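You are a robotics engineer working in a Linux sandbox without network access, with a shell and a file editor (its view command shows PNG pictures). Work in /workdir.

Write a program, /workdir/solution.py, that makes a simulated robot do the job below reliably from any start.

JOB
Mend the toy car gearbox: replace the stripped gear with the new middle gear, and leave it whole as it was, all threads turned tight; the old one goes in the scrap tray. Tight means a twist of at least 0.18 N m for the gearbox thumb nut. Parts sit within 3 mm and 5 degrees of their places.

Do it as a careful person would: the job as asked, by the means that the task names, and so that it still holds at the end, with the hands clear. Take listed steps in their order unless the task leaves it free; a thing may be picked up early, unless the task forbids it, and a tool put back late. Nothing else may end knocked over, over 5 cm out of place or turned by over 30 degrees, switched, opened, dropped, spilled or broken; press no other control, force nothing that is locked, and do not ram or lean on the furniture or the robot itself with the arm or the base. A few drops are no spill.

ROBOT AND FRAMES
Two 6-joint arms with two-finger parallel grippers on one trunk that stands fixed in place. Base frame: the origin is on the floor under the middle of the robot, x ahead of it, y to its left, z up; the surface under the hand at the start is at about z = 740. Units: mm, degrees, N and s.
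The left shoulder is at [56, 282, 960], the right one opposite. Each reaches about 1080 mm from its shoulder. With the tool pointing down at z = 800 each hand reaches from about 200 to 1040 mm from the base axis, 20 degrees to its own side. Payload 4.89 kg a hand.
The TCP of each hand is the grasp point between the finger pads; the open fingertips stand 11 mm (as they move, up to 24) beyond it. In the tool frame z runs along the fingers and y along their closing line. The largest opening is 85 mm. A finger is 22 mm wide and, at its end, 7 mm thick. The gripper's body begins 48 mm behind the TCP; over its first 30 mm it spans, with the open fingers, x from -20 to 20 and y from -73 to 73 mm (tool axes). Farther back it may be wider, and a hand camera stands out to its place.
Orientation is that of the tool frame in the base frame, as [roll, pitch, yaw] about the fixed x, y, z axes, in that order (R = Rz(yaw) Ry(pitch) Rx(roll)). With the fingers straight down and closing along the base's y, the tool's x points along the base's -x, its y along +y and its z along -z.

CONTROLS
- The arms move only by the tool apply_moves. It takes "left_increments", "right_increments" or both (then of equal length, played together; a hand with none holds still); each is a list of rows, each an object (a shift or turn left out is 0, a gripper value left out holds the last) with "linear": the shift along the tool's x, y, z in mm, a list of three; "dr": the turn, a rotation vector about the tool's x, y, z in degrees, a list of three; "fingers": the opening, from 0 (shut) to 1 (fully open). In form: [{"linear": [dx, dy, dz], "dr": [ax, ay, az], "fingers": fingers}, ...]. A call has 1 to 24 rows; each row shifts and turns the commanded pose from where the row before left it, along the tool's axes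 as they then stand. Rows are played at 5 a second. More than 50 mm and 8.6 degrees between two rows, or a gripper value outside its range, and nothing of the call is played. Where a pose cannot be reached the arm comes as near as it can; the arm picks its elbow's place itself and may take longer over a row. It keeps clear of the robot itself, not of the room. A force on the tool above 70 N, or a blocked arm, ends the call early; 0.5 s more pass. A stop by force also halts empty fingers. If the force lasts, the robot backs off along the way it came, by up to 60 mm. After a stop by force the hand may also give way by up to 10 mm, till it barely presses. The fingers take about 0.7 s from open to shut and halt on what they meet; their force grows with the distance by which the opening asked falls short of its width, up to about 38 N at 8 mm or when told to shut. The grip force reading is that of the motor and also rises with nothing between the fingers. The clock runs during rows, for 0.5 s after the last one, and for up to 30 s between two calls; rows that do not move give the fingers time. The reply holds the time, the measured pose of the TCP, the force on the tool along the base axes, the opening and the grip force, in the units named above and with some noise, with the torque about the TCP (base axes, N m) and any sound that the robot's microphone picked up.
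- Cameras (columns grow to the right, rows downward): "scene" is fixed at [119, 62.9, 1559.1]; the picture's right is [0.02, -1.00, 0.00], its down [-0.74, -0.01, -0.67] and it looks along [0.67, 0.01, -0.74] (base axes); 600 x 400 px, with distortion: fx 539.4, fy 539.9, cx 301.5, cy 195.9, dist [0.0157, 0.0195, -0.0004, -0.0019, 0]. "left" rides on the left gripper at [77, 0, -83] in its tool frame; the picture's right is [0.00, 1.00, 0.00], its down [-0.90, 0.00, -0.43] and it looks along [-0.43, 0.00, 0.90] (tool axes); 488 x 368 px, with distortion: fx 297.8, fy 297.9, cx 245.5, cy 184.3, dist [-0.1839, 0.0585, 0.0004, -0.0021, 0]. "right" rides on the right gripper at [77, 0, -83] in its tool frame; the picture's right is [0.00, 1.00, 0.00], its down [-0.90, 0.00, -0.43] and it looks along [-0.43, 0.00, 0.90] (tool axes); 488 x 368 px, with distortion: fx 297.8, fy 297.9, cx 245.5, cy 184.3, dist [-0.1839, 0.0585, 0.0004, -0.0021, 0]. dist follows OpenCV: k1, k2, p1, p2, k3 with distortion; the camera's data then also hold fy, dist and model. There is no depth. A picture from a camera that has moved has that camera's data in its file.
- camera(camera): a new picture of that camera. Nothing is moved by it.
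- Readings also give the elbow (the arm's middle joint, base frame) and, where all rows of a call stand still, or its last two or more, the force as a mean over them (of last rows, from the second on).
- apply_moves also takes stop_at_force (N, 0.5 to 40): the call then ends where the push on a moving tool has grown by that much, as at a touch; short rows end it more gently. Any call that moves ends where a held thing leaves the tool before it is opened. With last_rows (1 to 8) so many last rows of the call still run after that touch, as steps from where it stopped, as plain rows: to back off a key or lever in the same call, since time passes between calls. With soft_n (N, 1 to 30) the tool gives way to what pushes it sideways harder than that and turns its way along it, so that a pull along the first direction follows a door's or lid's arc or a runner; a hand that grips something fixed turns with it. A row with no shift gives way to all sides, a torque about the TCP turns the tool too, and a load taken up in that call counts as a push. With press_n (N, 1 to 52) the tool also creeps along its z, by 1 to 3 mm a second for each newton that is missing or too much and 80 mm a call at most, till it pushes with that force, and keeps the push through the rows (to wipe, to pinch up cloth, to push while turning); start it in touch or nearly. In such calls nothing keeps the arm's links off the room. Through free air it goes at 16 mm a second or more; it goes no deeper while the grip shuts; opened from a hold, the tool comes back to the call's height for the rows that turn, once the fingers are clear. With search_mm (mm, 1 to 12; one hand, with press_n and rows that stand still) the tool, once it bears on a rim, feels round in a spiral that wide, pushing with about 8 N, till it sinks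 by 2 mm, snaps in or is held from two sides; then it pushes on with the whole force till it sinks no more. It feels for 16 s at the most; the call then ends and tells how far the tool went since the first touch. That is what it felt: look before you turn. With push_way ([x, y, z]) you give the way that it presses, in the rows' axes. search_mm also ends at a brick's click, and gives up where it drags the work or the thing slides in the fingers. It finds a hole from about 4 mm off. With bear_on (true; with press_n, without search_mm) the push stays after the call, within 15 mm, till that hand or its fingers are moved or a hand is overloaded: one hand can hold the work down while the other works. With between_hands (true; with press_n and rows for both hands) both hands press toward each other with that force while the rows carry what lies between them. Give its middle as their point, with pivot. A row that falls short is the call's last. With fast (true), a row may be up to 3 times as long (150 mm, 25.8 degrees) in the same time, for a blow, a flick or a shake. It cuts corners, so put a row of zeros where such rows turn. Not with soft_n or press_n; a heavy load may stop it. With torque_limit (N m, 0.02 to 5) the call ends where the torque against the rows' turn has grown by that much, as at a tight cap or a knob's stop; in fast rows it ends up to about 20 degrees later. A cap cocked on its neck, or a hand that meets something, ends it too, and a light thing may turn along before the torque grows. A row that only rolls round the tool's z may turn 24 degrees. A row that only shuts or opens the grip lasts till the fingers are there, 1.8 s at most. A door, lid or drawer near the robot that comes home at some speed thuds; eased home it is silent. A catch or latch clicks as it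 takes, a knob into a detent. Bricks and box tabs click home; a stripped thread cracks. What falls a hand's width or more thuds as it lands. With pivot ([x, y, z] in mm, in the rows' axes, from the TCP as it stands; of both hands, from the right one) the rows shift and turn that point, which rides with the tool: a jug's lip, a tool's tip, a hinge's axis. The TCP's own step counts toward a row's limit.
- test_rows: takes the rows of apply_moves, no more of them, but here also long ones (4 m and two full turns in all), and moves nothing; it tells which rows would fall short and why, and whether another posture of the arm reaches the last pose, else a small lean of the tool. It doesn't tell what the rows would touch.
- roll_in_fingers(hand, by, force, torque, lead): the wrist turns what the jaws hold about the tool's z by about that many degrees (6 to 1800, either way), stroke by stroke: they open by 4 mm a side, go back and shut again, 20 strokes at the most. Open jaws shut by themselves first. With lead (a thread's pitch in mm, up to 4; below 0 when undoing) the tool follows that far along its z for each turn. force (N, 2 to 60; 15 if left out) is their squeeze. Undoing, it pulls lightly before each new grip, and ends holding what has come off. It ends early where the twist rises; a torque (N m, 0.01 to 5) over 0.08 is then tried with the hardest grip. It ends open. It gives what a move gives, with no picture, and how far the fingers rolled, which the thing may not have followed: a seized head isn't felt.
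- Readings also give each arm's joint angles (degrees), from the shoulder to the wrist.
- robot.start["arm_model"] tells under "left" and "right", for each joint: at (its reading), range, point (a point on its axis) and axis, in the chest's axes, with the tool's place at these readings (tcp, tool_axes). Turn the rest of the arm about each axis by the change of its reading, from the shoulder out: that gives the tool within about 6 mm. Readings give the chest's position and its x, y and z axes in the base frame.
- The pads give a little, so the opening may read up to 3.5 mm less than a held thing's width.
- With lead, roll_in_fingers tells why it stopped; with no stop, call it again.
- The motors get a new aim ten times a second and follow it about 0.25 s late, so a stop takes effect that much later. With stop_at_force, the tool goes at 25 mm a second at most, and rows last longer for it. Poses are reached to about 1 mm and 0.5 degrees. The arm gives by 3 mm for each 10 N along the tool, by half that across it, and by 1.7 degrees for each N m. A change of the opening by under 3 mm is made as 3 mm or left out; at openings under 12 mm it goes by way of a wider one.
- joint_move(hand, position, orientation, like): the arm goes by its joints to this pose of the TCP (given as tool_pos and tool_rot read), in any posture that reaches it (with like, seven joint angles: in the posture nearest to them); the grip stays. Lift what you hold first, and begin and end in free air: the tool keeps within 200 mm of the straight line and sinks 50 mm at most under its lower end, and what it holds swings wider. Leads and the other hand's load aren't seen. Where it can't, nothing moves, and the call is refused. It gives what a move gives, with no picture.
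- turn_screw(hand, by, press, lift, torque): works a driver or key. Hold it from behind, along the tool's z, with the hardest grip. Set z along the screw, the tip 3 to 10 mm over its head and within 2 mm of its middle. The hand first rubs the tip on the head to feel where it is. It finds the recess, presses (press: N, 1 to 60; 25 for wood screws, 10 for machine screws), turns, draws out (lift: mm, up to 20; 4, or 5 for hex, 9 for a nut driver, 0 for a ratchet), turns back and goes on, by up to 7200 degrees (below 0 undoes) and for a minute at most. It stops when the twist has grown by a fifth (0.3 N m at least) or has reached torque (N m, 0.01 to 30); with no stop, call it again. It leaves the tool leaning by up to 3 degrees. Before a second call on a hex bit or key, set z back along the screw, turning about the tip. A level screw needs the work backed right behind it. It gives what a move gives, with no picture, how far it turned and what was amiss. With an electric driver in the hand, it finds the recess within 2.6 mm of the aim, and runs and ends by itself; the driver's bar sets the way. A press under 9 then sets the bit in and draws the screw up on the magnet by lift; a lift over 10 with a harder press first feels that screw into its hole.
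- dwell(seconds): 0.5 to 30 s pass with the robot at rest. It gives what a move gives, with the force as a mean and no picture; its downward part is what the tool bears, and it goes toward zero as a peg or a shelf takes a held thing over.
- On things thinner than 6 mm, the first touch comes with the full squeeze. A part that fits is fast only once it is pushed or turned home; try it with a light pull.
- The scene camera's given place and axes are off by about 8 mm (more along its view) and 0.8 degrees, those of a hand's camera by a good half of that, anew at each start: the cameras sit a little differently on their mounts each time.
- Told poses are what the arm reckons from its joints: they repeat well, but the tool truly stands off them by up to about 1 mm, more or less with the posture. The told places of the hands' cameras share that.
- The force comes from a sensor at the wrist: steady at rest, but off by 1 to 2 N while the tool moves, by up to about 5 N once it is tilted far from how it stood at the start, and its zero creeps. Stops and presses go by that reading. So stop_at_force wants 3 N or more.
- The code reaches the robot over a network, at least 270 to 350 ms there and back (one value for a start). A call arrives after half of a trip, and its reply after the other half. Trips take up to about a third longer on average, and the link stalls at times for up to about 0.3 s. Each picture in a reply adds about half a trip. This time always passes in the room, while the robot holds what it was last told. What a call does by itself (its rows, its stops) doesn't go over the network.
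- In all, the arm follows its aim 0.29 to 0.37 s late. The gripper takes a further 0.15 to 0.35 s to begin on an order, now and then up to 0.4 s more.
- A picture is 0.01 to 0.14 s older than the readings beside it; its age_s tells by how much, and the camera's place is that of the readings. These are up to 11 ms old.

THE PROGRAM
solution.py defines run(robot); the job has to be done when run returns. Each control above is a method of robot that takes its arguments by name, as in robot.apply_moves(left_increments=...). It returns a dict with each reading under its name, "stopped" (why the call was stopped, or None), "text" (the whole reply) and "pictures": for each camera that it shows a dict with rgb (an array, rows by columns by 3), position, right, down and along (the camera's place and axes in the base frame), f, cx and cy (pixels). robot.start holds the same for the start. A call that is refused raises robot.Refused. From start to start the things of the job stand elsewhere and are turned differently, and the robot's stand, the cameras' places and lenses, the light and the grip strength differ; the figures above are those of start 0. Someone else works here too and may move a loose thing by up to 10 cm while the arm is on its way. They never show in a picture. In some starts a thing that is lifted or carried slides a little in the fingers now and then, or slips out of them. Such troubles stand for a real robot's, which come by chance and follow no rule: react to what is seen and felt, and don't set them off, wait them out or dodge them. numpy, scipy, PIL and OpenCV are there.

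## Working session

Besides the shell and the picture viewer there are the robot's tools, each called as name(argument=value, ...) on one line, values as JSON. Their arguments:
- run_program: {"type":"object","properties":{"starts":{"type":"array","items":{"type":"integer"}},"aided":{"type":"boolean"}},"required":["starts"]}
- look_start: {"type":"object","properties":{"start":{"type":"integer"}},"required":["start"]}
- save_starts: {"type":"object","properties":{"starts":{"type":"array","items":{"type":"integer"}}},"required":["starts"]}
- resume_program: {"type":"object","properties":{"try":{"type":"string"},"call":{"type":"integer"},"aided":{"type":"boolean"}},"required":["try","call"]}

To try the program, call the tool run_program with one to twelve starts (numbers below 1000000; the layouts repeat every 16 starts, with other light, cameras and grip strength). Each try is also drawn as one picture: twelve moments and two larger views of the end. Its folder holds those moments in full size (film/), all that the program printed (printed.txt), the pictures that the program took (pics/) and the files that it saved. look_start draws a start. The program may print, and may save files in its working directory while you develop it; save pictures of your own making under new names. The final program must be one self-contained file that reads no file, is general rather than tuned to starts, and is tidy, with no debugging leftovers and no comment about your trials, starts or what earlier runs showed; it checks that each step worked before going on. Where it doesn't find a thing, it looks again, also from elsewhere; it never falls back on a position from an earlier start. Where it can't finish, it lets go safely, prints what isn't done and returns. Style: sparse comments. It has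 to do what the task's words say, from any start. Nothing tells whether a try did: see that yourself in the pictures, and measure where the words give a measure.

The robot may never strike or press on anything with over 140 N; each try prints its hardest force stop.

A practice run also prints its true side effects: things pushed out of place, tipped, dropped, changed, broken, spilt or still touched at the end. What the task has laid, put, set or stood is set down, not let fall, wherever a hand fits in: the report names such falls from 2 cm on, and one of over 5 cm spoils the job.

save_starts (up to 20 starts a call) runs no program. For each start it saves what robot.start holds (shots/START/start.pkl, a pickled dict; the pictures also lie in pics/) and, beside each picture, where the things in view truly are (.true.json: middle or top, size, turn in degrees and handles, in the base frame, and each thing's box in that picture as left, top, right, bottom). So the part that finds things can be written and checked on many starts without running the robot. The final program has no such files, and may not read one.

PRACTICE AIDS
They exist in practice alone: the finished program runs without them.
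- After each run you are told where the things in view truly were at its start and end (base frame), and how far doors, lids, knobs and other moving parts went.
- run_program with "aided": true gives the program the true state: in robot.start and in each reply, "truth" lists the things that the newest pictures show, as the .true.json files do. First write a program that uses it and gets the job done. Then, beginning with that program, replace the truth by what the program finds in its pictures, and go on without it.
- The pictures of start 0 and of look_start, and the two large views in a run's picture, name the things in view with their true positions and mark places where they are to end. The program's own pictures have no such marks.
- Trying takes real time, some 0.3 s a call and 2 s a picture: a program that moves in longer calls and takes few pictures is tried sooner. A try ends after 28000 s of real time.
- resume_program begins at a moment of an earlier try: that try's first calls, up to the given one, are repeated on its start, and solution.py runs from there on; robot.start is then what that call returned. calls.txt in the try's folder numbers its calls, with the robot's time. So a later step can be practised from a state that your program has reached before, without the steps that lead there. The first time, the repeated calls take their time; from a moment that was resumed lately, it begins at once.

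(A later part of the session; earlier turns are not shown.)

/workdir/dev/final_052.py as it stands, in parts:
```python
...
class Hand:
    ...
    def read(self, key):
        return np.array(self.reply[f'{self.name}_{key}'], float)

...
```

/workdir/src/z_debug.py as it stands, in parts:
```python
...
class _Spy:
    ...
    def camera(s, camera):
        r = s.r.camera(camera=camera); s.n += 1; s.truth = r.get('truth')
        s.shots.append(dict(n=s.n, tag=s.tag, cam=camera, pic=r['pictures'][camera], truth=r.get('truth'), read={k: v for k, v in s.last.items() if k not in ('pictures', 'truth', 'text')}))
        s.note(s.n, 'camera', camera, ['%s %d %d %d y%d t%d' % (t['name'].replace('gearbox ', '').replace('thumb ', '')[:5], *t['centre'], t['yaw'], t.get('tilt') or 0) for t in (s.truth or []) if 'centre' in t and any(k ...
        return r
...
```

View /workdir/runs/052_start327/film.png

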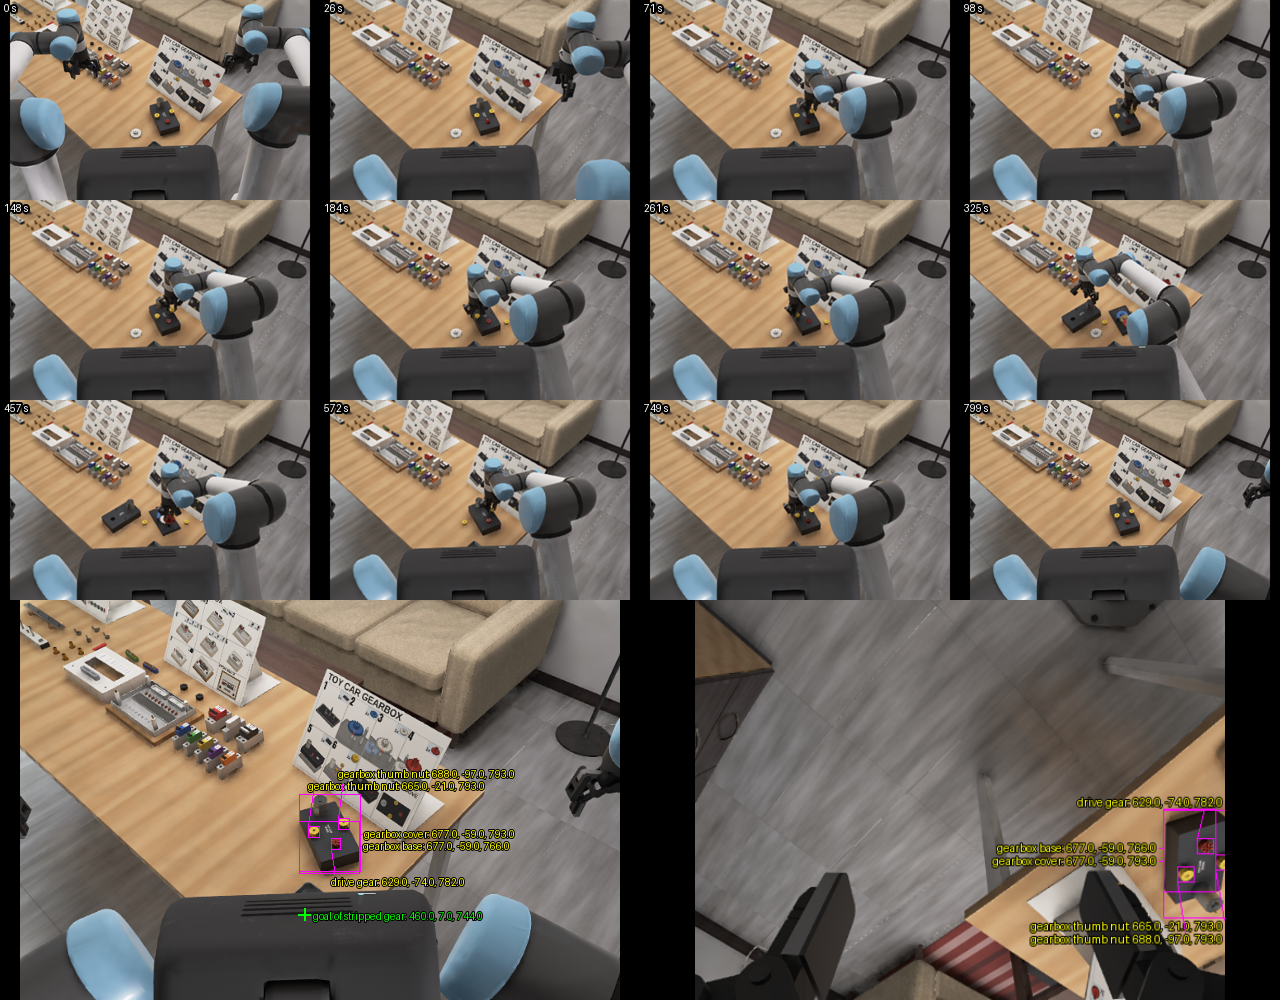

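```bash
cd /workdir && cat > solution.py <<'EOF'
def run(robot):
    robot.joint_move(hand="right", position=[470, 0, 980], orientation=[180, 0, 180])
    r = robot.camera(camera="right")
    print(r.get("truth"))
EOF
cat solution.py
```

```text
def run(robot):
    robot.joint_move(hand="right", position=[470, 0, 980], orientation=[180, 0, 180])
    r = robot.camera(camera="right")
    print(r.get("truth"))
```

resume_program(try="052_start327", call=327, aided=true)

```text
start 327: the program ran to its end; ended at 803 s after 2 calls; force stops 0; side effects: none; picture: runs/053_start327/film.png
truly, at the start (base frame, mm): gearbox base middle [678.0, -59.0, 766.0], turned -163.0 degrees; middle gear middle [599.0, 88.0, 750.0], turned 171.0 degrees; drive gear middle [629.0, -74.0, 782.0], turned -163.0 degrees; gearbox cover middle [678.0, -59.0, 793.0], turned -163.0 degrees; gearbox thumb nut middle [665.0, -21.0, 793.0], turned -163.0 degrees; gearbox thumb nut middle [689.0, -97.0, 793.0], turned -163.0 degrees; gearbox leaflet middle [881.0, -176.0, 873.0], turned -138.0 degrees; circuit breaker middle [951.0, 216.0, 777.0], turned -135.0 degrees; circuit breaker middle [981.0, 256.0, 777.0], turned -135.0 degrees
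truly, at the end (base frame, mm): gearbox base middle [677.0, -59.0, 766.0], turned -163.0 degrees; middle gear middle [665.0, -63.0, 768.0], turned 159.0 degrees; drive gear middle [629.0, -74.0, 782.0], turned -161.0 degrees; gearbox cover middle [677.0, -59.0, 793.0], turned -163.0 degrees; gearbox thumb nut middle [665.0, -21.0, 793.0], turned -30.0 degrees; gearbox thumb nut middle [688.0, -97.0, 793.0], turned 65.0 degrees; stripped gear middle [460.0, 8.0, 754.0], turned -147.0 degrees; scrap tray inside top [460.0, 7.0, 744.0], turned -135.0 degrees; scrap tray middle [460.0, 7.0, 751.0], turned -135.0 degrees
[{'name': 'gearbox base', 'centre': [677.0, -59.0, 766.0], 'size': [178.0, 104.0, 53.0], 'yaw': -163.0, 'tilt': 0, 'foot_top_z': [740.0, 793.0]}, {'name': 'middle gear', 'centre': [665.0, -63.0, 768.0], 'size': [60.0, 60.0, 20.0], 'yaw': 159.0, 'tilt': 0, 'foot_top_z': [758.0, 778.0]}, {'name': 'drive gear', 'centre': [629.0, -74.0, 782.0], 'size': [60.0, 60.0, 28.0], 'yaw': -161.0, 'tilt': 0, 'foot_top_z': [768.0, 796.0]}, {'name': 'gearbox cover', 'centre': [677.0, -59.0, 793.0], 'size': [178.0, 104.0, 93.0], 'yaw': -163.0, 'tilt': 0, 'foot_top_z': [746.0, 839.0]}, {'name': 'gearbox thumb nut', 'centre': [665.0, -21.0, 793.0], 'size': [26.0, 25.0, 17.0], 'yaw': -30.0, 'tilt': 0, 'foot_top_z': [785.0, 802.0]}, {'name': 'gearbox thumb nut', 'centre': [688.0, -97.0, 793.0], 'size': [26.0, 25.0, 17.0], 'yaw': 65.0, 'tilt': 0, 'foot_top_z': [785.0, 802.0]}, {'name': 'stripped gear', 'centre': [460.0, 8.0, 754.0], 'size': [60.0, 60.0, 20.0], 'yaw': -147.0, 'tilt': 0, 'foot_top_z': [744.0, 764.0]}, {'name': 'scrap tray inside', 'top': [460.0, 7.0, 744.0], 'size': [96.0, 120.0], 'yaw': -135.0}, {'name': 'scrap tray', 'centre': [460.0, 7.0, 751.0], 'size': [105.0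, 130.0, 22.0], 'yaw': -135.0, 'tilt': 0, 'foot_top_z': [740.0, 762.0]}]
```

```bash
cd /workdir && cp dev/final_052.py solution.py && md5sum solution.py runs/052_start327/solution.py && python3 -c "import ast;t=ast.parse(open('solution.py').read());print([n.name for n in t.body if getattr(n,'name','')=='run'])"
```

```text
fa951d9c14897a00eaa327b19ef84f6e  solution.py
fa951d9c14897a00eaa327b19ef84f6e  runs/052_start327/solution.py
['run']
```

View /workdir/runs/053_start327/film.png

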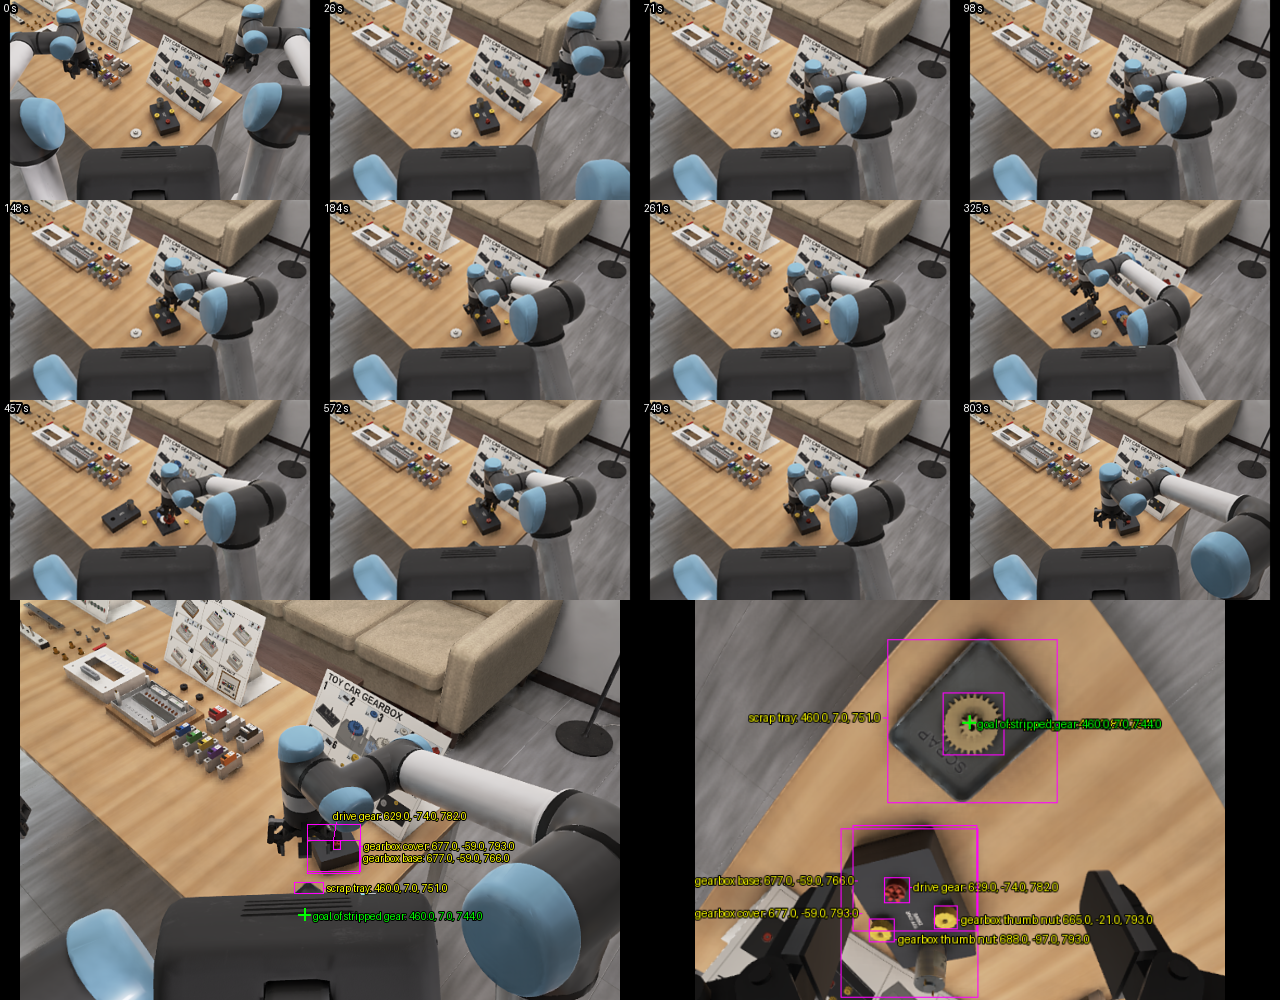

